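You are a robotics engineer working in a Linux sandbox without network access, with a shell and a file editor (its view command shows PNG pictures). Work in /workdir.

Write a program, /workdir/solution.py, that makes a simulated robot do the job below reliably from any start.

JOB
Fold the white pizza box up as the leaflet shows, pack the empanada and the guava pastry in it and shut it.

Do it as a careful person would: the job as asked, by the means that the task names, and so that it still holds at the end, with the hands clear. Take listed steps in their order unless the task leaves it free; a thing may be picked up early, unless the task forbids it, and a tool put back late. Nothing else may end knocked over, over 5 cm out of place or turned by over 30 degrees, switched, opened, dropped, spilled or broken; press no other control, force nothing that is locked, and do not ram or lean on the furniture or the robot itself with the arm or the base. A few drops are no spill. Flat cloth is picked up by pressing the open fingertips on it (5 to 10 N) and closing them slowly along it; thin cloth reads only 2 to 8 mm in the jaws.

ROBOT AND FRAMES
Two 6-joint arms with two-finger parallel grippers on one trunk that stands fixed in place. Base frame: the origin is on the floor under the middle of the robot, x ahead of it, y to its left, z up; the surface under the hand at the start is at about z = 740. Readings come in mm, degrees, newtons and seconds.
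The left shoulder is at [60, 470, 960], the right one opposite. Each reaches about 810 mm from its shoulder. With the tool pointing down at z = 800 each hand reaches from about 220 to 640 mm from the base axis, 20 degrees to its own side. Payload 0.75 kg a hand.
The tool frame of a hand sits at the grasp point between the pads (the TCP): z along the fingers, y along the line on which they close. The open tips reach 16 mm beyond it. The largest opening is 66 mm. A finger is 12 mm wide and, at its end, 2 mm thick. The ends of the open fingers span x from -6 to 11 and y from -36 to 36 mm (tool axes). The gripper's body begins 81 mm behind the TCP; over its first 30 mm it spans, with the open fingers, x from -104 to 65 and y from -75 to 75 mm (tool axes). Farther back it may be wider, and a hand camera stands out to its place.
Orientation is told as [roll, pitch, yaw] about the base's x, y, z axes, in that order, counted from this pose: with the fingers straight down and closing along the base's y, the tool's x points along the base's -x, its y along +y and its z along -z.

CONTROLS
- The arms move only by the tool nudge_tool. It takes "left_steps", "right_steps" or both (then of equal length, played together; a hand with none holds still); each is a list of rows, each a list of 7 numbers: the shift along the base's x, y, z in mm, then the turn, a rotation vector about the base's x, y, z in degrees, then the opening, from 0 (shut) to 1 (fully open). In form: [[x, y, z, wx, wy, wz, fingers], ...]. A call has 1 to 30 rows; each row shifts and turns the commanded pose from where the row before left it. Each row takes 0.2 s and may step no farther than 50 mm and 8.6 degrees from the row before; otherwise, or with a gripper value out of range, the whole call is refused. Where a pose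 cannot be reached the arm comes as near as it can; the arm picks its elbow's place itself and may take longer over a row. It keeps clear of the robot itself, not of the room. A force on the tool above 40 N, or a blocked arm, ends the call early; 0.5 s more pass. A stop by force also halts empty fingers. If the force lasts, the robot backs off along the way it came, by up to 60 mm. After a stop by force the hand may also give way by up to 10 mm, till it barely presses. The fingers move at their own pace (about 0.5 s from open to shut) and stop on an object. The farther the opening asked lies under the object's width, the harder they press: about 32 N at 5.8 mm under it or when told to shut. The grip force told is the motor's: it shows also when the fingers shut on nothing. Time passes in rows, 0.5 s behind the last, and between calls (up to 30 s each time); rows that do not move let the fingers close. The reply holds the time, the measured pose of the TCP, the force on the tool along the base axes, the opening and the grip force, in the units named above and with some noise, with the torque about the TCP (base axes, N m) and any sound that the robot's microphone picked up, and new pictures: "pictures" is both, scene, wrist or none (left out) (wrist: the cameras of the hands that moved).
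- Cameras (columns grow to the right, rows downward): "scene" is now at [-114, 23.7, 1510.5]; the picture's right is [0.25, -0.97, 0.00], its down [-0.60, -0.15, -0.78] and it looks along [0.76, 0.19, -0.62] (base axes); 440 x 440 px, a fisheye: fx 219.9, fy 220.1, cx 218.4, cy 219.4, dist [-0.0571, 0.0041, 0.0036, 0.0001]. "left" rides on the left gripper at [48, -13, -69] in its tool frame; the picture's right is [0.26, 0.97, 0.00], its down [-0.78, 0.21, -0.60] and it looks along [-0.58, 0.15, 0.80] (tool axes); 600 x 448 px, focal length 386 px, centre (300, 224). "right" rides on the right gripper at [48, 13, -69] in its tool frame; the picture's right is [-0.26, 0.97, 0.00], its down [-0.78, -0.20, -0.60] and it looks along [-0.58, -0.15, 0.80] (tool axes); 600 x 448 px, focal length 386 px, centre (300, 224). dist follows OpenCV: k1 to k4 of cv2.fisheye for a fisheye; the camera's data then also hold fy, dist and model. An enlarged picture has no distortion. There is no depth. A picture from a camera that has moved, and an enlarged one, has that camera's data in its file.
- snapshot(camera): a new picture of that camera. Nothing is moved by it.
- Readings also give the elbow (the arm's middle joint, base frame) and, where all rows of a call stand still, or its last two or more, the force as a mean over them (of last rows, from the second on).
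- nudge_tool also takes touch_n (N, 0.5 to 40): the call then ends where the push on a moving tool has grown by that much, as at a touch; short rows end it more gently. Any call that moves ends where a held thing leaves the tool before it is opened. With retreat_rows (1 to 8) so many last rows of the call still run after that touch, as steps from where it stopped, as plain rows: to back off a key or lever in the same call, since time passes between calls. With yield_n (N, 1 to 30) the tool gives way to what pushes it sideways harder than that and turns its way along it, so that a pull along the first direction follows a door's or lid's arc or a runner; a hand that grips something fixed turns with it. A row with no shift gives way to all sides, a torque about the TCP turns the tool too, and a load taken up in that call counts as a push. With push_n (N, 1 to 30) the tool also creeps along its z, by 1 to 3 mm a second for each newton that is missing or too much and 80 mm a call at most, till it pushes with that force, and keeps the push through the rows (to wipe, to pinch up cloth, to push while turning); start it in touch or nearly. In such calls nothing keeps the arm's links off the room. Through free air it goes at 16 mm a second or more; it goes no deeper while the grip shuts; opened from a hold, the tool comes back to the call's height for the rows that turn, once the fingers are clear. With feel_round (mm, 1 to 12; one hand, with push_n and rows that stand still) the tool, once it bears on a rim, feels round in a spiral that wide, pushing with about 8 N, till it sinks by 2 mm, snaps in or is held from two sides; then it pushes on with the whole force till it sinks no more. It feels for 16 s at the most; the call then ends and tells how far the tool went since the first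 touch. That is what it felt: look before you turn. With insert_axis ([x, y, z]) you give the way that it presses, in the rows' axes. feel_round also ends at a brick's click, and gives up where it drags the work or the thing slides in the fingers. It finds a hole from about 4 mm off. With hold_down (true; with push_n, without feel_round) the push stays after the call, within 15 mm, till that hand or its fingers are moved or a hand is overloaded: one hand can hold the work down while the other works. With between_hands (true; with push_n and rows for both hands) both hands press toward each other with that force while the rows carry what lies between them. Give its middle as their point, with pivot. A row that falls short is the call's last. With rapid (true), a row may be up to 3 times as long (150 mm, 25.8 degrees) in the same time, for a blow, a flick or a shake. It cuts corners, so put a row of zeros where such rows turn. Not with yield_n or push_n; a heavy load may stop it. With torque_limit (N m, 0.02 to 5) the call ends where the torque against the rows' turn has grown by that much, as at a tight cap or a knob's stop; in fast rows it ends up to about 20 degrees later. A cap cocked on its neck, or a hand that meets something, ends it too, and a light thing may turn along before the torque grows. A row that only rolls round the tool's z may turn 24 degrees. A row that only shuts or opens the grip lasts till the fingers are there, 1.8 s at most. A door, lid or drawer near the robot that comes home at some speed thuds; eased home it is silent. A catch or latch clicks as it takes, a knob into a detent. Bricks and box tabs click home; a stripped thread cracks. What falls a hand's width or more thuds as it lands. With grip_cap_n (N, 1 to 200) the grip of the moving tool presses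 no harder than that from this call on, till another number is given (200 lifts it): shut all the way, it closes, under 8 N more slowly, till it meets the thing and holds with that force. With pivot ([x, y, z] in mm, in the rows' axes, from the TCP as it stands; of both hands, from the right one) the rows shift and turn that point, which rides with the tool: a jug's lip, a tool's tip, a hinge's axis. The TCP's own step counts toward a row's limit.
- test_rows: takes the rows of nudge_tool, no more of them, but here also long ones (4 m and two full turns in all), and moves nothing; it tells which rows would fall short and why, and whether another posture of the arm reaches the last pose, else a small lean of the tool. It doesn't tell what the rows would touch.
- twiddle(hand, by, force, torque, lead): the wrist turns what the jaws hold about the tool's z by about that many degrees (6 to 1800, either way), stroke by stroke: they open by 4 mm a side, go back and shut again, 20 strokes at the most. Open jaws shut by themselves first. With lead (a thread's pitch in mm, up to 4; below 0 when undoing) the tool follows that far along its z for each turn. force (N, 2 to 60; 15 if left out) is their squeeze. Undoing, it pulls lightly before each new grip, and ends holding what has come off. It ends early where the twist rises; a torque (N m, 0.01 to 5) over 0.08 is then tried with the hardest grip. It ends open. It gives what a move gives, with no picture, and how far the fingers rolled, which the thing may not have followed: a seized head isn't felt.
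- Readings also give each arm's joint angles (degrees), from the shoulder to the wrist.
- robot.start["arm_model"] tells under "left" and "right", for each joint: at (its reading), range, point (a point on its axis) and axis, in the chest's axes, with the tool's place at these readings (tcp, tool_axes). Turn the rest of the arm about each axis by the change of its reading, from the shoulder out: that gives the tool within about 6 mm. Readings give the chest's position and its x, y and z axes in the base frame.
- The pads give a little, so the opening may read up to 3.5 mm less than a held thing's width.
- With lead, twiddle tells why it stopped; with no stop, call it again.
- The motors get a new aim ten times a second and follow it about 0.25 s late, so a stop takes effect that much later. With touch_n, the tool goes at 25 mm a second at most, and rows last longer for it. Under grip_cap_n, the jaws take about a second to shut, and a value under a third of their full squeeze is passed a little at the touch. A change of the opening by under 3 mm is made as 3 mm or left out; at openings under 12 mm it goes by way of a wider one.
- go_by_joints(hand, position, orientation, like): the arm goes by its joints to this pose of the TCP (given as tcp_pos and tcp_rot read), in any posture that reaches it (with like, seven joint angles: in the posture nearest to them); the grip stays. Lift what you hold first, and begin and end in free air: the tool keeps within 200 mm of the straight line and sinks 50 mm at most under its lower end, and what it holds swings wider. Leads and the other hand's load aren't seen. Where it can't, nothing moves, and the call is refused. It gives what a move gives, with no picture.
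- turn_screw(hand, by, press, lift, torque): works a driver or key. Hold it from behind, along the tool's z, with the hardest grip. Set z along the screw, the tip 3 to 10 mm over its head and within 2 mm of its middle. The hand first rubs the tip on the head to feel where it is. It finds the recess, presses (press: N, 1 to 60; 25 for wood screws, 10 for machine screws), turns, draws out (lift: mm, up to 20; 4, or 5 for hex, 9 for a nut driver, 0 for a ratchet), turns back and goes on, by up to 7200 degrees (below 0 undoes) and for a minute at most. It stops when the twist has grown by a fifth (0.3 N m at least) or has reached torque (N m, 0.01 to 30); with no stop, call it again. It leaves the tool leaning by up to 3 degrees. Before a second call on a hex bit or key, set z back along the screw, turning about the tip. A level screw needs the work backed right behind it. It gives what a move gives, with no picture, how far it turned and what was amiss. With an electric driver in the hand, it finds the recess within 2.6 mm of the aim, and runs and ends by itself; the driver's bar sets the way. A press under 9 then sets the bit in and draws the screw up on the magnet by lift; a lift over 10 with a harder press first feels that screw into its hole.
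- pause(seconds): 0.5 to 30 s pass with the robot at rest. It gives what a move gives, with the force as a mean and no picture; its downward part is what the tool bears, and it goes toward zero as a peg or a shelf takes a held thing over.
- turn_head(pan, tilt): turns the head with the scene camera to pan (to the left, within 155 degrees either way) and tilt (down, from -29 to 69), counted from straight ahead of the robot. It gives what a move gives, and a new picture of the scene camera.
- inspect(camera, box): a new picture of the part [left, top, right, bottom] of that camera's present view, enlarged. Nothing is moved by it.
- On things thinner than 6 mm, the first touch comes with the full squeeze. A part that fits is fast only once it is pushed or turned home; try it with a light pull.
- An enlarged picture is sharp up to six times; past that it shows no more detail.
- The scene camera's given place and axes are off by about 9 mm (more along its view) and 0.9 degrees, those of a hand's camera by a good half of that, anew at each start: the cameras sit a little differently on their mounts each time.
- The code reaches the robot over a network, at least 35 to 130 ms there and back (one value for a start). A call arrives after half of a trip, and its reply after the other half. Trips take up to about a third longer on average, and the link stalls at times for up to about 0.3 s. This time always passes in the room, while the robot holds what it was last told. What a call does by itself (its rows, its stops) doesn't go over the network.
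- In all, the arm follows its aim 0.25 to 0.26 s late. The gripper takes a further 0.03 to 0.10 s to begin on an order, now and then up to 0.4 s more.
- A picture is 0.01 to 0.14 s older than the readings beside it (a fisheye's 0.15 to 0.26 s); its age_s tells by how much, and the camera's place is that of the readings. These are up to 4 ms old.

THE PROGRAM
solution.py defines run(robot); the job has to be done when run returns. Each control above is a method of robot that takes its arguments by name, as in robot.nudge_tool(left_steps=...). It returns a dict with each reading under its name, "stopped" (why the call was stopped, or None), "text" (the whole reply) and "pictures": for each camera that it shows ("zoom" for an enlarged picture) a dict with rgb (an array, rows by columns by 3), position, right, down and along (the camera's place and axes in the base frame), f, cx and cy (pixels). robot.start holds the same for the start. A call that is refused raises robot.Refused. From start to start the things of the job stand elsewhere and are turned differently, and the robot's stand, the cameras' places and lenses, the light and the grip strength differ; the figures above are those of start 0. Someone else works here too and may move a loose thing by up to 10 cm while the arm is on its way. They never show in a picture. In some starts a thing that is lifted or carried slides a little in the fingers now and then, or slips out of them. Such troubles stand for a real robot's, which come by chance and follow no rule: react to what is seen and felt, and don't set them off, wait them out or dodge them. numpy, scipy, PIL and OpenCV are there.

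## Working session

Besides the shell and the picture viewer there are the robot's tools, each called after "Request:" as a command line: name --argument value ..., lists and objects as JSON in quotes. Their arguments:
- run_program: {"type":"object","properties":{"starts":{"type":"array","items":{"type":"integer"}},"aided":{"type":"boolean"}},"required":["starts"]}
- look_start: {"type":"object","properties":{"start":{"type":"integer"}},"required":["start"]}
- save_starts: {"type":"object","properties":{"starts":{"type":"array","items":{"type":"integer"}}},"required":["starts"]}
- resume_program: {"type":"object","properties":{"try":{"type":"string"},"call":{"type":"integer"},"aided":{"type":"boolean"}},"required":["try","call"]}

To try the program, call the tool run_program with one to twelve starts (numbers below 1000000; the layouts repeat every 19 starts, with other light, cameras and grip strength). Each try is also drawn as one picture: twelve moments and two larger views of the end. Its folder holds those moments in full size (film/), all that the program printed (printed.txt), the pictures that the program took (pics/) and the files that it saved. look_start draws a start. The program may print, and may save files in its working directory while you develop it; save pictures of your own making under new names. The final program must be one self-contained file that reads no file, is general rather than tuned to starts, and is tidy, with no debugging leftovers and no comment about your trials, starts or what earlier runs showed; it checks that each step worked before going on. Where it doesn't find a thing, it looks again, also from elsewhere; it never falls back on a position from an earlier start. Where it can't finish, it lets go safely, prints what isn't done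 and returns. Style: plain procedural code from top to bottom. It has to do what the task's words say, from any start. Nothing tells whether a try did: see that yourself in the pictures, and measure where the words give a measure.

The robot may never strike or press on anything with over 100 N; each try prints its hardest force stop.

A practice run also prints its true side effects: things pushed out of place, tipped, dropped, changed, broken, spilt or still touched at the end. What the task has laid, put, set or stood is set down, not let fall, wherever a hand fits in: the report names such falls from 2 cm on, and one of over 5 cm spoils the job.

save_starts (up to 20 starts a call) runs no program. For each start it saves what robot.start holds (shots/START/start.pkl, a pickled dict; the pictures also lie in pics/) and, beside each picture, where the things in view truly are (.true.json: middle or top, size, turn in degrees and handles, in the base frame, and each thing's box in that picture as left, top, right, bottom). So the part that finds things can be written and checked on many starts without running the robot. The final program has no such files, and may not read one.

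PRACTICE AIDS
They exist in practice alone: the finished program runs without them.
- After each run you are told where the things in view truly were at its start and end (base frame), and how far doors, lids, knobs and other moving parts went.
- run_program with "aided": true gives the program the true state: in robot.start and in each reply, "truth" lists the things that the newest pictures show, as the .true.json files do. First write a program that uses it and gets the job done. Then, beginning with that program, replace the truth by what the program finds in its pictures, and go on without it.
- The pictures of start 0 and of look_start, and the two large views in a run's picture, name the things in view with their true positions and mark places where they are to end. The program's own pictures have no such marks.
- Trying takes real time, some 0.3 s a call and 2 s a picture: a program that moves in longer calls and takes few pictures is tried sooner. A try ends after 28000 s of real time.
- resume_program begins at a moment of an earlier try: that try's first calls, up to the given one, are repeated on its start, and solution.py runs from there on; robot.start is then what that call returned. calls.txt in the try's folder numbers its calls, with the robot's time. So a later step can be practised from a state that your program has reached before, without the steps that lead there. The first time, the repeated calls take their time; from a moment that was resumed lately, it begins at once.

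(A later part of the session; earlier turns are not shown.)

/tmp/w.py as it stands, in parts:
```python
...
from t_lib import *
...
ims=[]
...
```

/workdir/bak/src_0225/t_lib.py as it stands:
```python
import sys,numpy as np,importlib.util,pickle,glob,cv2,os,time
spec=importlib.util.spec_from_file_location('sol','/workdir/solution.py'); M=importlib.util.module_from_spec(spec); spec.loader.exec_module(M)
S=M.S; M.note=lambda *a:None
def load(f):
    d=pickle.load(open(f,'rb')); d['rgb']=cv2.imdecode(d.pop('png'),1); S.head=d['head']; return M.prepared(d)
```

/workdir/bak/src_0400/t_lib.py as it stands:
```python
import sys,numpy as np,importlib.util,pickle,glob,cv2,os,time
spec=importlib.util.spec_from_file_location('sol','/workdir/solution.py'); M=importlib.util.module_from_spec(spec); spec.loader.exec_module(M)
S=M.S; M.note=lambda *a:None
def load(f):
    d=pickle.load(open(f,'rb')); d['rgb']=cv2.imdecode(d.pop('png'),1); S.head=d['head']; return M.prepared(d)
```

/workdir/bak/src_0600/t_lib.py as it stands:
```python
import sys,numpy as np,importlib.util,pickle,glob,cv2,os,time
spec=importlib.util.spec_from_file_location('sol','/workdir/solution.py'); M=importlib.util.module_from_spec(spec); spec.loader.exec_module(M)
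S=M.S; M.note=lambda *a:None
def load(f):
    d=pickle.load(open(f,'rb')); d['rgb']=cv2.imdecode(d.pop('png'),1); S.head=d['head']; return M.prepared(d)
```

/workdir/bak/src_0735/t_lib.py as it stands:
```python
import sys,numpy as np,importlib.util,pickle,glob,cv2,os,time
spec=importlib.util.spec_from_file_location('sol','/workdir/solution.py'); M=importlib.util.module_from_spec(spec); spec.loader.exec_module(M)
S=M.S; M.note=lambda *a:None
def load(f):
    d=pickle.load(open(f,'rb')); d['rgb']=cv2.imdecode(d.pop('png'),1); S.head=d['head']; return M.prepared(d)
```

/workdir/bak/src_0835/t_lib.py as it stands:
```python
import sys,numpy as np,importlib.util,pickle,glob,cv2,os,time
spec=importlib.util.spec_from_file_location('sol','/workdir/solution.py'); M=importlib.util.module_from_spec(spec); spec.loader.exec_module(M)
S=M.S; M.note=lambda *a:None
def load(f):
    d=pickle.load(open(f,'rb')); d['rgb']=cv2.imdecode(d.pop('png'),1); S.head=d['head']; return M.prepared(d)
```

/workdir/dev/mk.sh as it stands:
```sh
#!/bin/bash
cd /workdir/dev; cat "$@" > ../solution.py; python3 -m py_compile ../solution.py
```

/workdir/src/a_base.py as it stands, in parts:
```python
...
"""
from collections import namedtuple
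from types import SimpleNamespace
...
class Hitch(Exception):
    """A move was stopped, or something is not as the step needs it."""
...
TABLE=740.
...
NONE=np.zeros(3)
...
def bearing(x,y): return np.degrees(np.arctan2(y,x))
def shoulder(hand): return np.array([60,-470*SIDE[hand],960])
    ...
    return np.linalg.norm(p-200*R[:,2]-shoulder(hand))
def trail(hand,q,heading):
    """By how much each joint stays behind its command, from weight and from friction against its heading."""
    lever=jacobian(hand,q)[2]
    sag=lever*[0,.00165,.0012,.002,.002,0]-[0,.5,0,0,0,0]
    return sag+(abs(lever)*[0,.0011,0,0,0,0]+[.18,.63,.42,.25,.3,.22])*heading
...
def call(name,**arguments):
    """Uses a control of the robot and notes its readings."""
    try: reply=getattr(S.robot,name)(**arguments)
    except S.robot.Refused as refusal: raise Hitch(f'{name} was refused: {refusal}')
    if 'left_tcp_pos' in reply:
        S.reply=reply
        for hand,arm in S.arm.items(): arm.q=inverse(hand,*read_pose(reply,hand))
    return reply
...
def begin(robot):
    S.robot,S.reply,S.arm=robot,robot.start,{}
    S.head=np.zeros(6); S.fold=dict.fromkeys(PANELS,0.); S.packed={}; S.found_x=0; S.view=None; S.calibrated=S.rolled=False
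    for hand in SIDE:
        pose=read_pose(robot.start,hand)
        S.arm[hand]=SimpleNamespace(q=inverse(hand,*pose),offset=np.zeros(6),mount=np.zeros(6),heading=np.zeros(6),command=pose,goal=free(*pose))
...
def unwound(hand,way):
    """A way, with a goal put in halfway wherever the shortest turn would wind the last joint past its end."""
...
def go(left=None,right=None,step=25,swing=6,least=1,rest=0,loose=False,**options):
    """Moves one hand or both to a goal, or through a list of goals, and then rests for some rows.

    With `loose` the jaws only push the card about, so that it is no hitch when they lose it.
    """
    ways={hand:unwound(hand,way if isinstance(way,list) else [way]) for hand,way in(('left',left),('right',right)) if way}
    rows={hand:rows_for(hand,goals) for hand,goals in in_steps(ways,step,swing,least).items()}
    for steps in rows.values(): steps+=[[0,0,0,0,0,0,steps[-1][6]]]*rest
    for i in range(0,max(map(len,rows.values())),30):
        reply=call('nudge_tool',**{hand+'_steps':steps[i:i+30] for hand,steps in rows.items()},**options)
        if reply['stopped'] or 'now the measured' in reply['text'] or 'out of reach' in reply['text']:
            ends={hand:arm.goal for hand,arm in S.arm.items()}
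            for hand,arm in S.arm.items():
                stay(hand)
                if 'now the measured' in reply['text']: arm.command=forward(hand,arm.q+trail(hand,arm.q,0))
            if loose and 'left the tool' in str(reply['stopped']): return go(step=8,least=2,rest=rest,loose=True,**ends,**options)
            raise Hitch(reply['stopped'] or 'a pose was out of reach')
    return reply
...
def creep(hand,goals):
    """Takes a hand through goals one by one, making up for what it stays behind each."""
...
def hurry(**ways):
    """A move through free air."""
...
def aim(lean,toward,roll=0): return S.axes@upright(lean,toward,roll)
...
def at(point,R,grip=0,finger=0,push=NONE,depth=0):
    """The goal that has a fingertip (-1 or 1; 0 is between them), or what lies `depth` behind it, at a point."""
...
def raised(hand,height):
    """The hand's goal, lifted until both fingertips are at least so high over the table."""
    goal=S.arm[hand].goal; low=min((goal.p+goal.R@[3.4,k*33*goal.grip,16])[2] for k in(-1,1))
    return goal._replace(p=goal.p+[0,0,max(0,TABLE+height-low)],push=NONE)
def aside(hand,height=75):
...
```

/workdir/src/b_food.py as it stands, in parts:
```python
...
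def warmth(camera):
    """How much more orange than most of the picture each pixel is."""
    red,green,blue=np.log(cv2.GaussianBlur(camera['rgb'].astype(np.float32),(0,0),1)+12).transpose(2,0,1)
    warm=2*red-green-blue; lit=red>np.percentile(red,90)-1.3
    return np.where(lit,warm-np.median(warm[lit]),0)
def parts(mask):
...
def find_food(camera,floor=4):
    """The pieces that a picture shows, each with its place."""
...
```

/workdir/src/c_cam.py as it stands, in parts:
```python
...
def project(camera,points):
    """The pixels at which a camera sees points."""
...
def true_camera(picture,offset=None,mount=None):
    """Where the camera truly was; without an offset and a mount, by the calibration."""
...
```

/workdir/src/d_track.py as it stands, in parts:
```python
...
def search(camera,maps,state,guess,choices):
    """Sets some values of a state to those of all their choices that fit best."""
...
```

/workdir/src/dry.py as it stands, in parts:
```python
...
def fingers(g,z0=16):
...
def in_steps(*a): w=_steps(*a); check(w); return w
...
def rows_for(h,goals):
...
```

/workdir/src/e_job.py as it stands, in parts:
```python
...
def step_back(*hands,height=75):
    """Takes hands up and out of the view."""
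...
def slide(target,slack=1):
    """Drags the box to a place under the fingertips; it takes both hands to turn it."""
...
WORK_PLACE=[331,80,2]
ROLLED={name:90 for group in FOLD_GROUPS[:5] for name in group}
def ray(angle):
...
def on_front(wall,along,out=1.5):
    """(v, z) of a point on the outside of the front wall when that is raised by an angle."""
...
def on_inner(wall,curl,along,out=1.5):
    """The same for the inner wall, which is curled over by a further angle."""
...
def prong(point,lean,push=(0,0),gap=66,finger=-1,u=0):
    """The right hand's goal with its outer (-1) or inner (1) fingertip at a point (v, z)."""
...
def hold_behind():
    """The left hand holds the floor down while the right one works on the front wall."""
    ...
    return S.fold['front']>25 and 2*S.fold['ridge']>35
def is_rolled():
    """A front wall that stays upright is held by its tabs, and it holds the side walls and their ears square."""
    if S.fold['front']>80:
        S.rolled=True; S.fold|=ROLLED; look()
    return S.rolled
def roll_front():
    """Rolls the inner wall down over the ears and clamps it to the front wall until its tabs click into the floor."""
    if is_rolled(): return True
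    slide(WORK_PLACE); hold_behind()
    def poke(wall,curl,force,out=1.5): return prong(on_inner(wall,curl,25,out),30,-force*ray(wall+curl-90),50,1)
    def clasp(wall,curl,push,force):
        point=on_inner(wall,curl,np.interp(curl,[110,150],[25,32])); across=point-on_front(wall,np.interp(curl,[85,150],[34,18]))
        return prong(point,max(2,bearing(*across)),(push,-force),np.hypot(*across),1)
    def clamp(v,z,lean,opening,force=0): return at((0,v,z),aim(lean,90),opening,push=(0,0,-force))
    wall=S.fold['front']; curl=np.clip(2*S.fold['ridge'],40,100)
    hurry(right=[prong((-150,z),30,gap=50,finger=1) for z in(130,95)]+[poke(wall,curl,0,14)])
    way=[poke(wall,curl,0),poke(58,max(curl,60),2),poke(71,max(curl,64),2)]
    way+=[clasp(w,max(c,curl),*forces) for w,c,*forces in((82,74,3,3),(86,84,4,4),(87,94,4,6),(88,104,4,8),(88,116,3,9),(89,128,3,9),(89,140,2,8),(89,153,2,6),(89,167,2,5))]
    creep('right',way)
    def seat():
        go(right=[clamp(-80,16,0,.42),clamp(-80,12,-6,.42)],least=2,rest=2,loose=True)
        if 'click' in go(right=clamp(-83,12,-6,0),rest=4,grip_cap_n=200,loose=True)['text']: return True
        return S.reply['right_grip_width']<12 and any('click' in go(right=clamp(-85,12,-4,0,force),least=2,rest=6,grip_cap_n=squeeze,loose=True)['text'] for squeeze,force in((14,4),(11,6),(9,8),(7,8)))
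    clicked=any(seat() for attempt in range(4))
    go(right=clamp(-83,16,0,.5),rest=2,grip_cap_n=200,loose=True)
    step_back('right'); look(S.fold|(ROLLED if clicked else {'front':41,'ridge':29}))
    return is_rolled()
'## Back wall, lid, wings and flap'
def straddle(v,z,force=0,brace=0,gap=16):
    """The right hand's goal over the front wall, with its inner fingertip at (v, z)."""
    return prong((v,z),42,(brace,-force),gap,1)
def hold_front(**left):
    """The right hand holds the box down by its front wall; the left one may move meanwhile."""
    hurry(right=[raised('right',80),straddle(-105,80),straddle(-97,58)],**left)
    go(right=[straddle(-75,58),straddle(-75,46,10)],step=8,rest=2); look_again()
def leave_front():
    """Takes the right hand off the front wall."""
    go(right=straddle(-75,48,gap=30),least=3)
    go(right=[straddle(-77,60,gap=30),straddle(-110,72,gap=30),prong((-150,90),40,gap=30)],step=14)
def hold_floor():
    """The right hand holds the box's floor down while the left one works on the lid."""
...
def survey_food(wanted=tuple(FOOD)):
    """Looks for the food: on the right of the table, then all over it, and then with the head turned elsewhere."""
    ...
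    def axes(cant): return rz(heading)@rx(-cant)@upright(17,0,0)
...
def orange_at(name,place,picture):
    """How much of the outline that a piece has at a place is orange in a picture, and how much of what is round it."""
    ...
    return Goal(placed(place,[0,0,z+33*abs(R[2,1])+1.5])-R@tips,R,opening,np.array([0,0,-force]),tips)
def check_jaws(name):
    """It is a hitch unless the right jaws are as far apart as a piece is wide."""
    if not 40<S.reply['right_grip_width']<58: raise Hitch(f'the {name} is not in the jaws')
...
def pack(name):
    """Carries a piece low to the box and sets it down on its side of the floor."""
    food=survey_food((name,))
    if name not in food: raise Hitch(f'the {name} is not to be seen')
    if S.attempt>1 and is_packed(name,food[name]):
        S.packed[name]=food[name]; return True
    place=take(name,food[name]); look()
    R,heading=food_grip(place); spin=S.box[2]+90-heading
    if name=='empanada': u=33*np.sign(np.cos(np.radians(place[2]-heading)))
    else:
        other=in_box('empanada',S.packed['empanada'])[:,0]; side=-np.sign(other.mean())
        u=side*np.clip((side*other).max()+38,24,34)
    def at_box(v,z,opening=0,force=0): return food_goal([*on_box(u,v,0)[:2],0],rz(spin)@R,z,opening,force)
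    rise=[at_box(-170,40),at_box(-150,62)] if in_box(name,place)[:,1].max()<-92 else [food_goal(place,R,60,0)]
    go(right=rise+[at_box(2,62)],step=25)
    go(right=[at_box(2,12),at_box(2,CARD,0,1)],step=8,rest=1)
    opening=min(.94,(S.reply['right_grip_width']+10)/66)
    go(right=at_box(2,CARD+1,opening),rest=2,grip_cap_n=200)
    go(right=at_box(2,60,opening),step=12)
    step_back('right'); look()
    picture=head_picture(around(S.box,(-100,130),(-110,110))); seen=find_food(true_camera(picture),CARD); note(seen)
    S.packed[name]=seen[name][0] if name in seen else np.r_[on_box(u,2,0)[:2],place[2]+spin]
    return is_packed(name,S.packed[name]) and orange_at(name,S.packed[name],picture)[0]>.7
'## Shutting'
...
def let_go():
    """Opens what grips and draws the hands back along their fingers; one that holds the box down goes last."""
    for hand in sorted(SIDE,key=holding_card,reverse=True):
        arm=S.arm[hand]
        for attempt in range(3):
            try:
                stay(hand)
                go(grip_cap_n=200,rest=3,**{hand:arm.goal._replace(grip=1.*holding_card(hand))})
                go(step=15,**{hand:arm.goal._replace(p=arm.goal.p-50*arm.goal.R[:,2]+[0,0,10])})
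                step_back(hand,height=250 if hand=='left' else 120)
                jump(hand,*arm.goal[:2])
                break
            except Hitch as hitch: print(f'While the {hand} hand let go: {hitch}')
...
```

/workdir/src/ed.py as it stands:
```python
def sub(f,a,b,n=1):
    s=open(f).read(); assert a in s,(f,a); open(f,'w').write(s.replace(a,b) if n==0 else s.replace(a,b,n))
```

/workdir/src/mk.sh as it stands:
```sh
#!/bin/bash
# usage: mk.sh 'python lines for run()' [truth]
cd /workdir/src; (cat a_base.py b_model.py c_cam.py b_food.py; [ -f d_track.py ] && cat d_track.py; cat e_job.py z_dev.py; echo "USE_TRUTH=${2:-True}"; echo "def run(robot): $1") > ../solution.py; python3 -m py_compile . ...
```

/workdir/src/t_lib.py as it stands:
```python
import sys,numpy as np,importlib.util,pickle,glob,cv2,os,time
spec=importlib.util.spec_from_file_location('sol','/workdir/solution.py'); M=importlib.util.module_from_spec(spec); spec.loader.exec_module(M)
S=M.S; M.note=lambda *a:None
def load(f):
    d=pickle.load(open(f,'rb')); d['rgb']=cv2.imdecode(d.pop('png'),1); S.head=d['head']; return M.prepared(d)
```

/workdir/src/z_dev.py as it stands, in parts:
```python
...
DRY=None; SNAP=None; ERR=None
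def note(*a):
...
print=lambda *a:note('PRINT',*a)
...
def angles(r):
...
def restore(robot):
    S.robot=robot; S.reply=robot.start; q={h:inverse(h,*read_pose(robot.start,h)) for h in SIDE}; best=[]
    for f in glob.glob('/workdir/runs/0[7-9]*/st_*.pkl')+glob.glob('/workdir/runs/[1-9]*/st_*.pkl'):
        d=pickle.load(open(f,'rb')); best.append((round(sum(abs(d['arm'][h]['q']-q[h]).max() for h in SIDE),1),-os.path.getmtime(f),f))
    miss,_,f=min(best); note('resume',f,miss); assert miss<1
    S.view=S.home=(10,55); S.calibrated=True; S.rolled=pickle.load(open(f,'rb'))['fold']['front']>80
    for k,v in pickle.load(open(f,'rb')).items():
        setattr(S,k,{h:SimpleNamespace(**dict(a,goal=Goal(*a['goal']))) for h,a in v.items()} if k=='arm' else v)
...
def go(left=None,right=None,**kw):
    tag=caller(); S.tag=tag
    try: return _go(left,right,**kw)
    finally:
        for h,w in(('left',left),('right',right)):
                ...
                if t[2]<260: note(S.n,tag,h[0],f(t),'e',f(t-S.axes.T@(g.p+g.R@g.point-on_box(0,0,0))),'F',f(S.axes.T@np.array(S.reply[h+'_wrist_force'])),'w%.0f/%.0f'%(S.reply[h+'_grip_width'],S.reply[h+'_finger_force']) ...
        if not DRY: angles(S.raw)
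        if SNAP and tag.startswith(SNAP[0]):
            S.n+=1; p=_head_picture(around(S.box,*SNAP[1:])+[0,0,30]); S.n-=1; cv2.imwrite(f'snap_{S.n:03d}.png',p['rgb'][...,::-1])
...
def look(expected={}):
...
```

View /tmp/a.png

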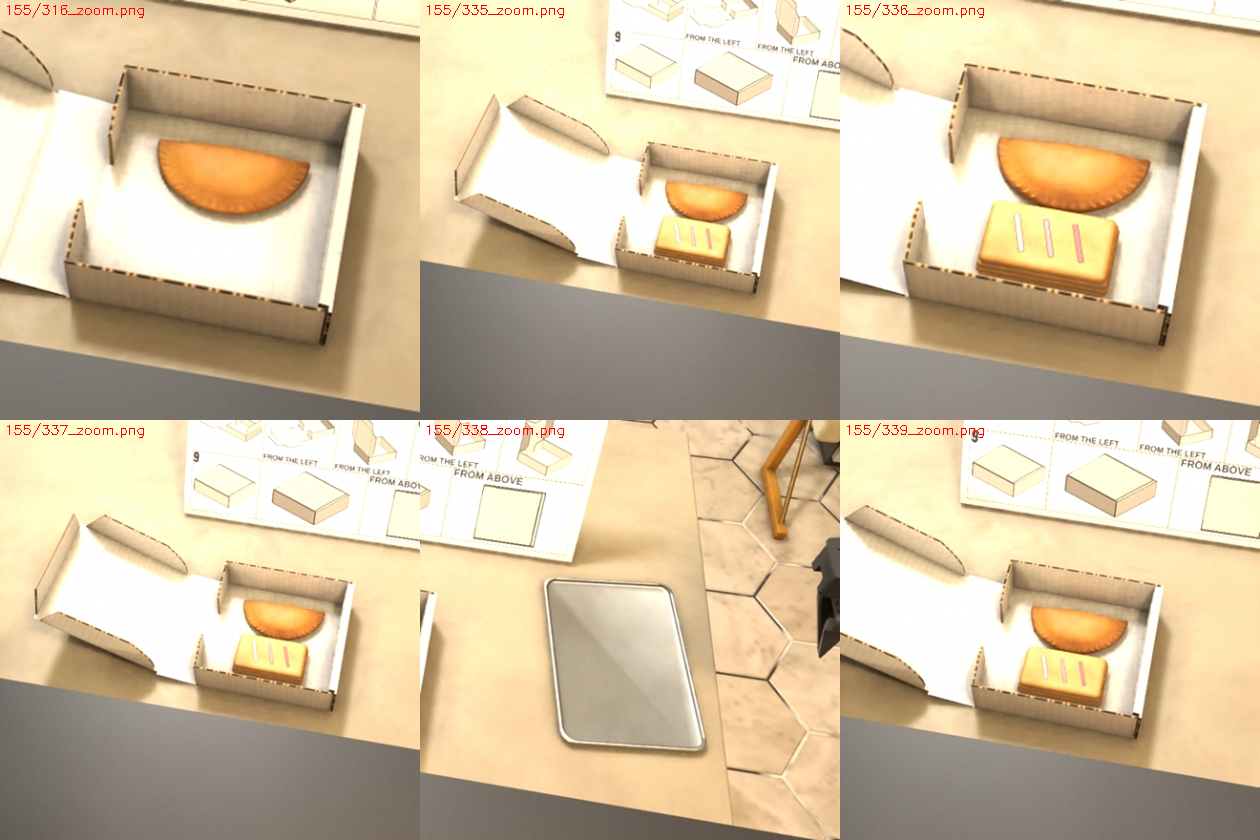

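```bash
cd /workdir/src; sed -i 's/^ims=\[\]/ims=[]; S.head=np.zeros(6)/' /tmp/w.py; python3 /tmp/w.py
```

```text
(440, 440, 3) [(array([255, 255, 168], dtype=uint8), -0.0), (array([255, 221, 130], dtype=uint8), 0.37), (array([255, 255, 254], dtype=uint8), -0.4), (array([242, 151,  73], dtype=uint8), 1.19), (array([253, 222, 176], dtype=uint8), 0.06), (array([253, 206, 145], dtype=uint8), 0.32), (array([239, 199, 151], dtype=uint8), 0.21)]
```

View /tmp/a.png

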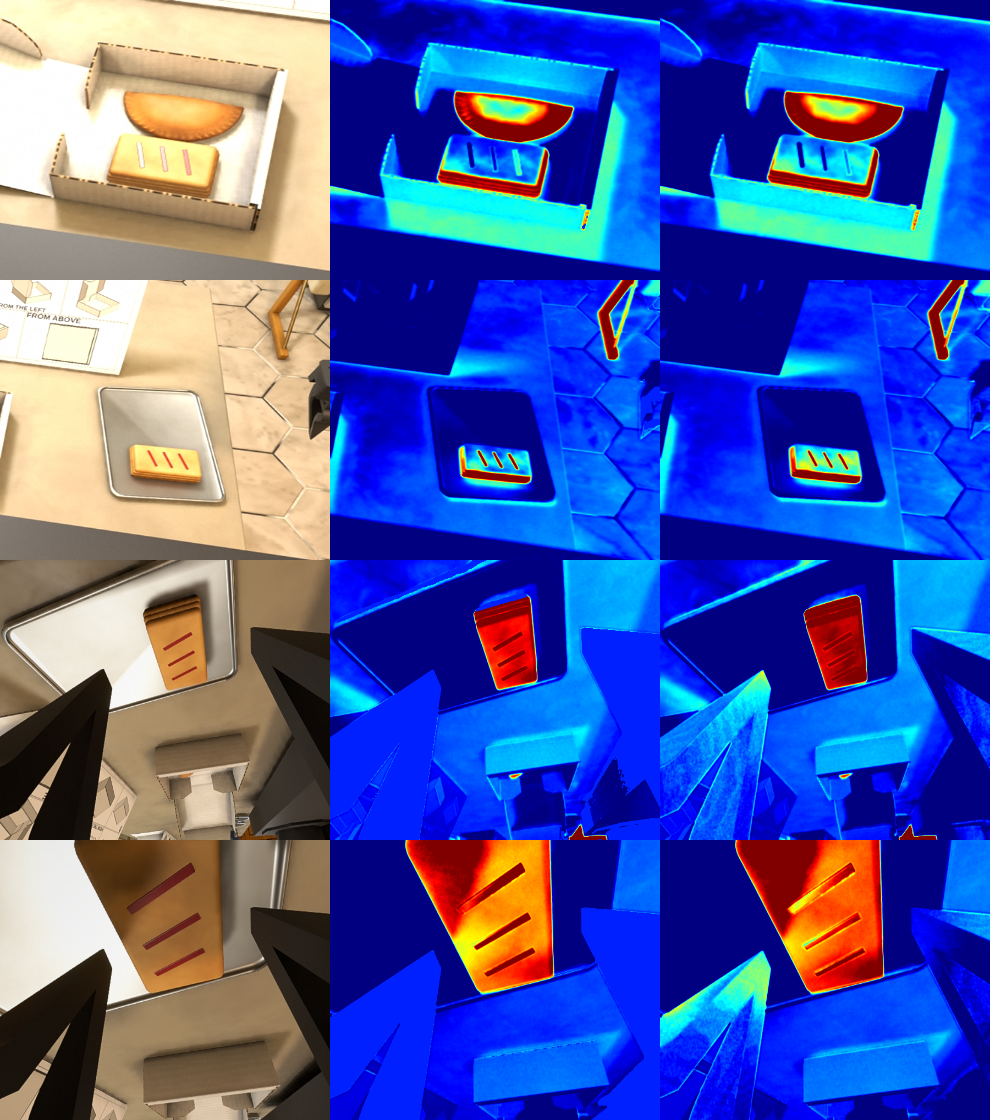

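```bash
cd /workdir/src; cat > /tmp/w2.py <<'E'
import sys; sys.path.insert(0,'/workdir/src')
from t_lib import *
import json
from multiprocessing import Pool
old=M.warmth
def mk(k):
    def warmth(camera):
        red,green,blue=np.log(cv2.GaussianBlur(camera['rgb'].astype(np.float32),(0,0),1)+12).transpose(2,0,1)
        lit=red>np.percentile(red,90)-1.3
        orange,yellow=(x-np.median(x[lit]) for x in(2*red-green-blue,k*(green-blue)))
        return lit*np.where(red>np.log(260),np.maximum(orange,yellow),orange)
    return warmth
V={'old':old,'k2.5':mk(2.5),'k3':mk(3),'k4':mk(4)}
def one(f):
    d=load(f)
    if not d['tag'].startswith(('survey','pack')): return []
    out=[]; rgb=d['rgb']; cam=M.true_camera(d)
    for gain in(1,1.25,1.5):
        for v,fn in V.items():
            M.warmth=fn; c=dict(cam,rgb=np.uint8(np.clip(rgb*float(gain),0,255))); seen=M.find_food(c)
            for n,t in(('empanada','empanada'),('pastry','guava pastry')):
                T=d['things'].get(t)
                if T is None:
                    if n in seen: out.append((gain,v,n,'x','false',f))
                    continue
                px=M.project(cam,np.array([T['centre']]))[0]
                if not(35<px[0]<405 and 35<px[1]<405): continue
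                e=np.linalg.norm(seen[n][0][:2]-T['centre'][:2]-(d['bias'][:2] if d['bias'] is not None else 0)) if n in seen else None
                out.append((gain,v,n,d['tag'][:4],'miss' if e is None else 'ok' if e<18 else 'false',f))
    return out
fs=sorted(glob.glob('/workdir/runs/10[5-7]*/zoom_*.pkl'))
with Pool(os.cpu_count()) as p: R=sum(p.map(one,fs,8),[])
from collections import Counter
C=Counter(r[:5] for r in R)
for gain in(1,1.25,1.5):
    for v in V: print(gain,v,*[f"{n[:3]}/{t}:"+'/'.join(str(C[gain,v,n,t,k]) for k in('ok','miss','false')) for n in('empanada','pastry') for t in('surv','pack','x')])
S.head=np.zeros(6)
for n in(317,336,339):
    f=f'/workdir/runs/109_start155/pics/{n}_zoom'
    d={k:np.array(v) for k,v in json.load(open(f+'.json')).items()}; rgb=cv2.imread(f+'.png')[...,::-1].copy()
    for gain in(1,1.1,1.2):
        for v,fn in V.items(): M.warmth=fn; print(n,gain,v,{k:(np.round(p),round(e,1)) for k,(p,e) in M.find_food(dict(d,rgb=np.uint8(np.clip(rgb*float(gain),0,255)))).items()})
E
nproc; time OMP_NUM_THREADS=1 timeout 500 python3 /tmp/w2.py | sed 's/array//g'
```

```text
2
1 old emp/surv:182/7/6 emp/pack:47/0/0 emp/x:0/0/0 pas/surv:211/7/5 pas/pack:21/2/0 pas/x:0/0/0
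1 k2.5 emp/surv:182/7/6 emp/pack:47/0/0 emp/x:0/0/0 pas/surv:211/7/5 pas/pack:21/2/0 pas/x:0/0/0
1 k3 emp/surv:182/7/6 emp/pack:47/0/0 emp/x:0/0/0 pas/surv:211/7/5 pas/pack:21/2/0 pas/x:0/0/0
1 k4 emp/surv:182/7/6 emp/pack:47/0/0 emp/x:0/0/0 pas/surv:211/7/5 pas/pack:21/2/0 pas/x:0/0/0
1.25 old emp/surv:189/0/6 emp/pack:47/0/0 emp/x:0/0/0 pas/surv:189/29/5 pas/pack:20/3/0 pas/x:0/0/0
1.25 k2.5 emp/surv:189/0/6 emp/pack:47/0/0 emp/x:0/0/0 pas/surv:218/0/5 pas/pack:23/0/0 pas/x:0/0/0
1.25 k3 emp/surv:189/0/6 emp/pack:47/0/0 emp/x:0/0/0 pas/surv:218/0/5 pas/pack:23/0/0 pas/x:0/0/0
1.25 k4 emp/surv:189/0/6 emp/pack:47/0/0 emp/x:0/0/0 pas/surv:218/0/5 pas/pack:23/0/0 pas/x:0/0/0
1.5 old emp/surv:182/7/6 emp/pack:46/1/0 emp/x:0/0/0 pas/surv:109/111/3 pas/pack:11/12/0 pas/x:0/0/0
1.5 k2.5 emp/surv:186/3/6 emp/pack:46/1/0 emp/x:0/0/0 pas/surv:215/3/5 pas/pack:22/1/0 pas/x:0/0/0
1.5 k3 emp/surv:186/3/6 emp/pack:45/2/0 emp/x:0/0/0 pas/surv:215/3/5 pas/pack:21/2/0 pas/x:0/0/0
1.5 k4 emp/surv:185/4/6 emp/pack:44/3/0 emp/x:0/0/0 pas/surv:215/2/6 pas/pack:21/2/0 pas/x:0/0/0
317 1 old {'empanada': (([ 341., -248.,   67.]), 2.9)}
317 1 k2.5 {'pastry': (([ 357., -257.,   93.]), 0.7)}
317 1 k3 {'pastry': (([ 358., -257.,   93.]), 0.7)}
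317 1 k4 {'pastry': (([ 358., -257.,   92.]), 0.6)}
317 1.1 old {'empanada': (([ 340., -248.,   67.]), 2.2)}
317 1.1 k2.5 {'pastry': (([ 357., -257.,   93.]), 1.0)}
317 1.1 k3 {'pastry': (([ 358., -257.,   92.]), 0.7)}
317 1.1 k4 {'pastry': (([ 358., -257.,   92.]), 0.8), 'empanada': (([ 583., -242.,  300.]), 2.8)}
317 1.2 old {'empanada': (([ 339., -248.,   67.]), 1.9)}
317 1.2 k2.5 {'pastry': (([ 356., -257.,   92.]), 2.5)}
317 1.2 k3 {'pastry': (([ 356., -257.,   93.]), 1.6), 'empanada': (([ 586., -243.,  294.]), 2.0)}
317 1.2 k4 {'pastry': (([ 357., -258.,   93.]), 1.0)}
336 1 old {'empanada': (([382.,  54.,  89.]), 0.5), 'pastry': (([315.,  56.,  90.]), 3.0)}
336 1 k2.5 {'empanada': (([382.,  54.,  89.]), 0.5), 'pastry': (([319.,  58., 270.]), 1.1)}
336 1 k3 {'empanada': (([382.,  54.,  89.]), 0.5), 'pastry': (([320.,  59.,  89.]), 0.8)}
336 1 k4 {'empanada': (([382.,  54.,  89.]), 0.5), 'pastry': (([320.,  59.,  89.]), 0.6)}
336 1.1 old {'empanada': (([382.,  54.,  89.]), 0.5)}
336 1.1 k2.5 {'empanada': (([382.,  54.,  89.]), 0.5), 'pastry': (([318.,  57.,  91.]), 2.9)}
336 1.1 k3 {'empanada': (([382.,  54.,  89.]), 0.5), 'pastry': (([319.,  57., 271.]), 2.3)}
336 1.1 k4 {'empanada': (([382.,  54.,  89.]), 0.5), 'pastry': (([319.,  57., 272.]), 1.9)}
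336 1.2 old {'empanada': (([382.,  54.,  89.]), 0.5)}
336 1.2 k2.5 {'empanada': (([382.,  54.,  89.]), 0.5), 'pastry': (([317.,  57.,  92.]), 2.9)}
336 1.2 k3 {'empanada': (([382.,  54.,  89.]), 0.5), 'pastry': (([318.,  57.,  91.]), 2.3)}
336 1.2 k4 {'empanada': (([383.,  54.,  89.]), 0.5), 'pastry': (([318.,  57., 273.]), 2.0)}
339 1 old {'empanada': (([382.,  55.,  89.]), 0.5)}
339 1 k2.5 {'empanada': (([382.,  55.,  89.]), 0.5), 'pastry': (([320.,  59.,  89.]), 0.7)}
339 1 k3 {'empanada': (([382.,  55.,  89.]), 0.5), 'pastry': (([320.,  59.,  89.]), 0.8)}
339 1 k4 {'empanada': (([382.,  55.,  89.]), 0.5), 'pastry': (([321.,  59.,  89.]), 0.4)}
339 1.1 old {'empanada': (([382.,  55.,  89.]), 0.6)}
339 1.1 k2.5 {'empanada': (([382.,  55.,  89.]), 0.6), 'pastry': (([318.,  58.,  93.]), 1.3)}
339 1.1 k3 {'empanada': (([382.,  55.,  89.]), 0.7), 'pastry': (([320.,  58.,  90.]), 2.0)}
339 1.1 k4 {'empanada': (([382.,  55.,  89.]), 0.7), 'pastry': (([321.,  59.,  89.]), 0.6)}
339 1.2 old {'empanada': (([382.,  54.,  89.]), 0.6)}
339 1.2 k2.5 {'empanada': (([382.,  54.,  89.]), 0.6), 'pastry': (([317.,  58.,  95.]), 2.0)}
339 1.2 k3 {'empanada': (([382.,  55.,  89.]), 0.6), 'pastry': (([320.,  58.,  90.]), 2.4)}
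339 1.2 k4 {'empanada': (([383.,  55.,  89.]), 0.7), 'pastry': (([321.,  59.,  90.]), 0.9)}
real	3m41.311s
user	7m4.124s
sys	0m5.275s
```

```bash
cd /workdir/src; cp -r . ../bak/src_0920; cat > /tmp/x.py <<'E'
from ed import sub
sub('b_food.py','''    """How much more orange than most of the picture each pixel is."""''','''    """How much more orange than most of the picture each pixel is; where its red is burnt out, yellow counts too."""''')
sub('b_food.py','''    warm=2*red-green-blue; lit=red>np.percentile(red,90)-1.3
    return np.where(lit,warm-np.median(warm[lit]),0)''','''    lit=red>np.percentile(red,90)-1.3
    orange,yellow=(tint-np.median(tint[lit]) for tint in(2*red-green-blue,3*(green-blue)))
    return lit*np.where(red>np.log(260),np.maximum(orange,yellow),orange)''')
sub('a_base.py','''    if 'left_tcp_pos' in reply:
        S.reply=reply
''','''    S.clicked|='click' in reply['text']
    if 'left_tcp_pos' in reply:
        S.reply=reply
''')
sub('a_base.py','S.calibrated=S.rolled=False','S.calibrated=S.clicked=S.rolled=False')
sub('a_base.py','''def trail(hand''','''def in_reach(hand,goal):
    """A goal, drawn toward the shoulder if the arm would have to stretch for it."""
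    wrist=goal.p-200*goal.R[:,2]-shoulder(hand)
    return goal._replace(p=goal.p-wrist*max(0,1-596/np.linalg.norm(wrist)))
def trail(hand''')
sub('a_base.py','''    With `loose` the jaws only push the card about, so that it is no hitch when they lose it.
    """
    ways={hand:unwound(hand,way if isinstance(way,list) else [way]) for hand,way in(('left',left),('right',right)) if way}
    rows={hand:rows_for(hand,goals) for hand,goals in in_steps(ways,step,swing,least).items()}
''','''    With `loose` the jaws only push the card about, so that it is no hitch when they lose it. Nor is it one when the
    other hand, which holds the box down, is overloaded: that hand eases off, and the move goes on.
    """
    ways={hand:unwound(hand,way if isinstance(way,list) else [way]) for hand,way in(('left',left),('right',right)) if way}
    ways=in_steps(ways,step,swing,least)
    rows={hand:rows_for(hand,goals) for hand,goals in ways.items()}
''')
sub('a_base.py','''            raise Hitch(reply['stopped'] or''','''            overload=re.search(r'row (\\d+) \\((\\w+) hand\\): the force',str(reply['stopped']))
            if overload and (hand:=overload[2]) not in ways and ends[hand].push[2]<-5:
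                go(least=2,**{hand:ends[hand]._replace(push=.65*ends[hand].push)})
                left_over={hand:way[np.clip(i+int(overload[1])-2,0,len(way)-1):] for hand,way in ways.items()}
                return go(step=step,swing=swing,rest=rest,loose=loose,**left_over,**options)
            raise Hitch(reply['stopped'] or''')
sub('a_base.py','from collections import namedtuple','import re\nfrom collections import namedtuple')
sub('a_base.py','''    return goal._replace(p=goal.p+[0,0,max(0,TABLE+height-low)],push=NONE)''','''    return in_reach(hand,goal._replace(p=goal.p+[0,0,max(0,TABLE+height-low)],push=NONE))''')
sub('e_job.py','''go(step=15,**{hand:arm.goal._replace(p=arm.goal.p-50*arm.goal.R[:,2]+[0,0,10])})''','''go(step=15,**{hand:in_reach(hand,arm.goal._replace(p=arm.goal.p-50*arm.goal.R[:,2]+[0,0,10]))})''')
s=open('e_job.py').read(); a=s.index('def is_rolled'); b=s.index("'## Back wall, lid")
s=s[:a]+'''def is_rolled():
    """A front wall that has clicked and stays upright is held by its tabs, and it holds the side walls square.

    Friction alone may keep it up for a while, so that without a click it only counts after several tries.
    """
    if S.fold['front']>80 and (S.clicked or S.attempt>1):
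        S.rolled=True; S.fold|=ROLLED; look()
    return S.rolled
def curl_front():
    """Raises the front wall against the ears and rolls the inner wall down over them, between the right fingers."""
    def poke(wall,curl,force,out=1.5): return prong(on_inner(wall,curl,25,out),30,-force*ray(wall+curl-90),50,1)
    def lift(wall,lean=45,gap=66): return prong(on_front(wall,34),lean,-3*ray(wall-90),gap)
    def clasp(wall,curl,push,force):
        point=on_inner(wall,curl,np.interp(curl,[110,150],[25,32])); across=point-on_front(wall,np.interp(curl,[85,150],[34,18]))
        return prong(point,max(2,bearing(*across)),(push,-force),np.hypot(*across),1)
    wall=S.fold['front']; curl=np.clip(2*S.fold['ridge'],40,104); S.clicked=False
    if curl<80:
        hurry(right=[prong((-150,z),30,gap=50,finger=1) for z in(130,95)]+[poke(wall,curl,0,14)])
        way=[poke(wall,curl,0),poke(58,max(curl,60),2),poke(71,max(curl,64),2),clasp(82,max(curl,74),3,3)]
    else:
        hurry(right=[prong((-175,z),45) for z in(100,50)]+[prong(on_front(wall,34,12),45)])
        way=[lift(w) for w in np.linspace(wall,84,4)]+[lift(85,40,56),lift(86,35,46)]
    way+=[clasp(w,c,*forces) for w,c,*forces in((86,84,4,4),(87,94,4,6),(88,104,4,8),(88,116,3,9),(89,128,3,9),(89,140,2,8),(89,153,2,6),(89,167,2,5)) if c>=curl]
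    creep('right',way)
def roll_front():
    """Rolls the inner wall in and clamps it to the front wall until its tabs click into the floor."""
    if is_rolled(): return True
    slide(WORK_PLACE); hold_behind()
    def clamp(v,z,lean,opening,force=0): return at((0,v,z),aim(lean,90),opening,push=(0,0,-force))
    if S.fold['front']>80: hurry(right=[clamp(-150,110,0,.75),clamp(-74,90,0,.75),clamp(-74,20,0,.75)])
    else: curl_front()
    go(left=EASE(),least=2)
    for attempt in range(4):
        go(right=[clamp(-80,16,0,.42),clamp(-80,12,-6,.42)],least=2,rest=2,loose=True)
        go(right=clamp(-83,12,-6,0),rest=4,grip_cap_n=200,loose=True)
        for squeeze,force in(14,4),(11,6),(9,8),(7,8):
            if not S.clicked and S.reply['right_grip_width']<12: go(right=clamp(-85,12,-4,0,force),least=2,rest=6,grip_cap_n=squeeze,loose=True)
        if S.clicked: break
    go(right=clamp(-83,16,0,.5),rest=2,grip_cap_n=200,loose=True)
    step_back('right'); look(S.fold|(ROLLED if S.clicked else {'front':50,'ridge':54}))
    return is_rolled()
def EASE(): return raised('left',9) if VARIANT=='A' else S.arm['left'].goal._replace(push=np.array([0,0,-5.5]))
VARIANT='A'
'''+s[b:]
open('e_job.py','w').write(s)
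sub('e_job.py','''    food=survey_food((name,))
    if name not in food''','''    food=survey_food((name,))
    if S.attempt>1: food=S.packed|food
    if name not in food''')
sub('e_job.py','''    opening=min(.94,(S.reply['right_grip_width']+10)/66)''','''    check_jaws(name)
    opening=min(.94,(S.reply['right_grip_width']+10)/66)''')
sub('e_job.py','orange_at(name,S.packed[name],picture)[0]>.7','orange_at(name,S.packed[name],picture)[0]>.5')
sub('z_dev.py','''        if not DRY: angles(S.raw)
        if SNAP''','''            elif hasattr(S,'box') and not DRY and S.arm[h].goal.push.any():
                F=S.axes.T@np.array(S.reply[h+'_wrist_force'])
                if np.linalg.norm(F)>25: note('     holder',S.n,tag,h[0],'%.0f'%np.linalg.norm(F),','.join('%.0f'%x for x in F),'push %.0f'%S.arm[h].goal.push[2])
        if not DRY: angles(S.raw)
        if SNAP''')
sub('z_dev.py',"S.calibrated=True; S.rolled","S.calibrated=True; S.clicked=False; S.rolled")
E
PYTHONPATH=.:$PYTHONPATH python3 /tmp/x.py; grep -h "pack:1[0-9]" ../runs/107*/log.txt | awk '{print $2,$NF}' | sort | uniq -c | awk '{printf "%s %s; ",$2,$3}' | cut -c1-2500; grep "^== 9\|^== 13" ../runs/107_start133/log.txt; cat dry.py | head -40
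```

```text
pack moved; pack:10 w65/0; pack:10 w66/0; pack:17 w65/0; pack:17 w66/0; pack:18 w65/0; pack:18 w66/0; 
== 9 roll the front wall in call 128 t 293.00 cpu 15.03 07:43:00
== 13 raise the back wall call 201 t 430.40 cpu 21.87 07:47:06
"""usage: dry.py first last [v] [start]; dry run of the steps with a fake robot: reach, joints, clearances"""
import sys,numpy as np,importlib.util,os,json,cv2
from scipy.spatial import cKDTree
os.chdir('/tmp')
spec=importlib.util.spec_from_file_location('sol','/workdir/solution.py'); M=importlib.util.module_from_spec(spec); spec.loader.exec_module(M)
S=M.S; STAND=float(os.environ.get('STAND',515)); V='v' in sys.argv
def box(x,y,z,s=9):
    g=[np.linspace(a,b,max(2,int((b-a)/s)+1)) for a,b in(x,y,z)]
    P=np.stack(np.meshgrid(*g),-1).reshape(-1,3)
    return P[((P==P.min(0))|(P==P.max(0))).any(1)]
BODY={h:np.vstack([box((-32,30),(-60,60),(-106,-81)),box((-24,24),(-75,75),(-104,-81)),box((-104,-58),(-21,21),(-125,-88)),box((-60,-30),(-12,12),(-135,-110)),box((36,65),(13*s-12,13*s+12),(-100,-62)),box((-30,30),(-30,30),(-215,-111),14)]) for h,s in M.SIDE.items()}
def fingers(g,z0=16):
    Z=np.arange(z0,-81,-6.); F=[]
    x0,x1,t=(np.interp(-Z,[-16,-5,6,20,40,60,80],v) for v in([-1.5,-5,-9,-14,-20,-25,-28],[8.3,10,13,15,18,20,20],[2,6.5,11,17,26,35,42]))
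    return np.array([(x,k*(33*g+y),z) for k in(-1,1) for i,z in enumerate(Z) for x in np.linspace(x0[i],x1[i],4) for y in(0,t[i])])
def cloud(h,p,R,g):
    q=M.inverse(h,p,R); P=M.chain(h,q)[0]; ring=np.vstack([np.eye(3),-np.eye(3)])*28
    return np.vstack([np.vstack([BODY[h],fingers(g)])@R.T+p,(np.linspace(P[2],P[3],12)[:,None]+ring).reshape(-1,3)]),q
FLAT={}
for k,(_,_,_,poly) in M.PANELS.items():
    p=np.array(poly,np.float32); Q=np.stack(np.meshgrid(*[np.linspace(a,b,int((b-a)/4)+2) for a,b in zip(p.min(0),p.max(0))]),-1).reshape(-1,2)
    Q=Q[[cv2.pointPolygonTest(p,(float(x),float(y)),False)>=0 for x,y in Q]]; FLAT[k]=np.c_[Q,np.full(len(Q),1.45)]
def card():
    C={k:FLAT[k]@A.T+t.T-[0,0,740] for k in FLAT for A,t in[M.panel_pose(k,{**S.fold,'x':0,'y':0,'yaw':0})]}; C={k:v[v[:,2]>8] for k,v in C.items()}
    return np.vstack(list(C.values())+[[[0,0,-999]]]),sum([[k]*len(v) for k,v in C.items()],[])+['floor']
T=[0]
def check(way):
    n=len(next(iter(way.values()))); rep={h:dict(reach=0,near=999,plate=999,stand=999,low=999,q=[M.inverse(h,*S.arm[h].goal[:2])],card=(999,'')) for h in way}; gap=999
    CP,names=card(); tree=cKDTree(CP)
    for i in range(n):
        C={}
        for h,a in S.arm.items():
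            p,R,g=(way[h][i] if h in way else a.goal)[:3]; C[h],q=cloud(h,p,R,g)
            if h in way:
                r=rep[h]; P=C[h]; d=M.reach(h,p,R); r['reach']=max(r['reach'],d); r['near']=min(r['near'],d); r['q'].append(q)
                r['plate']=min(r['plate'],np.hypot(np.maximum(P[:,0]-184,0),np.maximum(P[:,2]-833,0)).min())
                k=(P[:,2]<1005)&(P[:,1]>-110); r['stand']=min(r['stand'],(STAND+.48*(P[k,2]-740)-P[k,0]).min() if k.any() else 999)
                B=P[:len(BODY[h])]; r['low']=min(r['low'],B[:,2].min()-740)
                d,j=tree.query((np.vstack([BODY[h],fingers(g,-35)])@R.T+p-M.on_box(0,0,0))@S.axes,distance_upper_bound=30)
                if d.min()<r['card'][0]: r['card']=(d.min(),M.SHORT.get(names[j[d.argmin()]],'-')[0])
```

```bash
cd /workdir/src; cat > /tmp/x.py <<'E'
from ed import sub
sub('e_job.py','''    check_jaws(name)
    opening=min(.94''','''    opening=min(.94''')
E
PYTHONPATH=.:$PYTHONPATH python3 /tmp/x.py; sed -n 40,90p dry.py | cut -c1-220; ./mk.sh "dev_run(robot,None,19,4)" False; STAND=520 python3 dry.py 9 9 2>&1 | cut -c1-200 | tail -32;  ./mk.sh "dev_run(robot,None,9,4)" False
```

```text
                if d.min()<r['card'][0]: r['card']=(d.min(),M.SHORT.get(names[j[d.argmin()]],'-')[0])
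        gap=min(gap,cKDTree(C['left']).query(C['right'],distance_upper_bound=99)[0].min())
    out=f'{T[0]:5.1f} {S.tag:15s} n{n:<3d} gap{min(gap,99):3.0f}{"!" if gap<12 else " "}'
    for h,r in rep.items():
        if 'QMAX' in os.environ: q=np.array(r['q']); print('MAX',S.tag,h[0],r['reach'],-r['near'],q[:,1].max(),abs(q[:,3]).max(),q[:,4].max(),abs(q[:,5]).max(),-r['stand'],-r['plate'])
        q=np.array(r['q']); bad=abs(np.diff(q,axis=0)).max()>28 or abs(q[:,5]).max()>170 or abs(q[:,3]).max()>170 or q[:,4].max()>125 or q[:,4].min()<10
        out+=f" | {h[0]} r{r['near']:.0f}{'!' if r['near']<125 else ''}-{r['reach']:.0f}{'!' if r['reach']>592 else ''} pl{r['plate']:.0f}{'!' if r['plate']<6 else ''} st{r['stand']:.0f}{'!' if r['stand']<6 else ''} lo{r
    if '!' in out or V: print(out)
M.DRY=True; M.save=lambda *a:None; M.note=lambda *a:print(*a[:3],'t=%.0f'%T[0]) if a[0] in('==','HITCH','FAILED') and (V or a[0]!='==') else None
_cp=M.clear_place
def clear_place(x):
    t=_cp(x)
    if t[1]>150: print('   place',t)
    return t
M.clear_place=clear_place
_steps=M.in_steps
def in_steps(*a): w=_steps(*a); check(w); return w
M.in_steps=in_steps
_rows=M.rows_for
def rows_for(h,goals):
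    a=S.arm[h]; top=0; R=M.JOINT_RANGE.copy(); M.JOINT_RANGE[:]=[[-999],[999]]; out=[]
    for g in goals: out+=_rows(h,[g]); top=max(top,M.inverse(h,*a.command)[1])
    M.JOINT_RANGE[:]=R
    if top>66 and M.in_steps is in_steps: print(f'      {S.tag} {h} q2 command {top:.1f}')
    return out
M.rows_for=rows_for
def call(name,**kw):
    S.n+=1
    if name=='nudge_tool': T[0]+=.6+.2*len(kw.get('left_steps') or kw['right_steps'])
    if name=='pause': T[0]+=kw['seconds']
    for h,a in S.arm.items(): a.q=M.inverse(h,*a.goal[:2])-a.offset
    S.reply=dict(stopped=None,text='click',right_grip_width=52,left_grip_width=2,left_wrist_force=[0,0,7],right_wrist_force=[0,0,7]); return S.reply
M.call=call
def setup(start):
    Tr={t['name']:t for c in('scene','right','left') for t in json.load(open(f'/workdir/shots/{start}/pics/000_{c}.true.json'))['things']}
    pl=lambda n:np.array([*Tr[n]['centre'][:2],Tr[n]['yaw']])
    food={'empanada':pl('empanada'),'pastry':pl('guava pastry')}
    M.survey_food=lambda *a:food; M.find_food=lambda c,floor=4:{k:(v,0) for k,v in food.items()} if floor==4 else {k:([*M.on_box(u,2,0)[:2],90],0) for k,u in(('empanada',33),('pastry',-35))}
    M.true_camera=M.hand_picture=M.head_picture=lambda *a:None; M.orange_at=lambda *a:(1,0); M.is_shut=lambda *a:True
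    M.find_blank=lambda:None if hasattr(S,'box') else M.set_box(pl('white pizza box'))
    def cal():
        M.step_back('left','right')
        for lean,toward,roll,distance,v in((5,90,75,330,70),(12,150,35,270,60),(15,20,110,280,90)):
            M.hurry(**{hand:M.view_pose(hand,M.on_box(0,50-s*v,0),M.upright(lean,toward*s,roll*s),distance) for hand,s in M.SIDE.items()})
        M.step_back('left','right'); return True
    M.calibrate=cal
import pickle
first,last=int(sys.argv[1]),int(sys.argv[2]); starts=[int(x) for x in sys.argv[3:] if x.isdigit()] or [9]
for start in starts:
    vars(S).clear(); T[0]=0; setup(start); robot=type('R',(),{'start':pickle.load(open(f'/workdir/shots/{start}/start.pkl','rb'))})
    M.in_steps=_steps; V0=V; V=False
286.6 creep:4         n2   gap 92  | r r419-431 pl86 st132 lo62 IW5! q[ 50 36 101 70 26 -10]
287.6 creep:4         n1   gap 88  | r r443-443 pl87 st137 lo78 IW2! q[52 36 97 55 27 6]
288.4 creep:4         n1   gap 84  | r r453-453 pl87 st138 lo82 IW1! q[53 37 94 43 28 18]
289.2 creep:4         n1   gap 78  | r r465-465 pl86 st138 lo86 IW1! q[54 38 91 32 31 29]
290.0 creep:4         n2   gap 62  | r r474-483 pl86 st139 lo90 IW3! q[55 41 86 20 37 41]
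291.0 creep:4         n1   gap 50  | r r498-498 pl86 st139 lo98 IW5! q[57 43 81 13 43 48]
291.8 creep:4         n2   gap 38  | r r506-515 pl86 st139 lo98 IW2! q[58 46 75 7 51 54]
292.8 creep:4         n2   gap 26  | r r526-538 pl86 st140 lo98 IW1! q[59 50 66 1 62 59]
294.8 roll_front:9    n4   gap 12! | r r541-564 pl85 st136 lo87 IW1! q[61 57 54 -3 74 62]
298.2 roll_front:9    n4   gap 12! | r r544-564 pl85 st136 lo87 IW1! q[61 57 54 -3 74 62]
301.6 roll_front:9    n4   gap 12! | r r544-564 pl85 st136 lo87 IW1! q[61 57 54 -3 74 62]
305.0 roll_front:9    n4   gap 12! | r r544-564 pl85 st136 lo87 IW1! q[61 57 54 -3 74 62]
308.4 roll_front:14   n1   gap 26  | r r542-542 pl85 st139 lo94 IW4! q[60 51 65 0 64 60]
329.6 roll_front:9    n4   gap 12! | r r541-564 pl85 st136 lo87 IW8 q[61 57 54 -3 74 62]
331.4 roll_front:10   n1   gap 14  | r r561-561 pl85 st136 lo87 IW3! q[61 56 56 -3 74 62]
333.0 roll_front:9    n4   gap 12! | r r544-564 pl85 st136 lo87 IW8 q[61 57 54 -3 74 62]
334.8 roll_front:10   n1   gap 14  | r r561-561 pl85 st136 lo87 IW3! q[61 56 56 -3 74 62]
336.4 roll_front:9    n4   gap 12! | r r544-564 pl85 st136 lo87 IW8 q[61 57 54 -3 74 62]
338.2 roll_front:10   n1   gap 14  | r r561-561 pl85 st136 lo87 IW3! q[61 56 56 -3 74 62]
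339.8 roll_front:9    n4   gap 12! | r r544-564 pl85 st136 lo87 IW8 q[61 57 54 -3 74 62]
341.6 roll_front:10   n1   gap 14  | r r561-561 pl85 st136 lo87 IW3! q[61 56 56 -3 74 62]
FAILED roll the front wall in t=347
start 9 time 347
```

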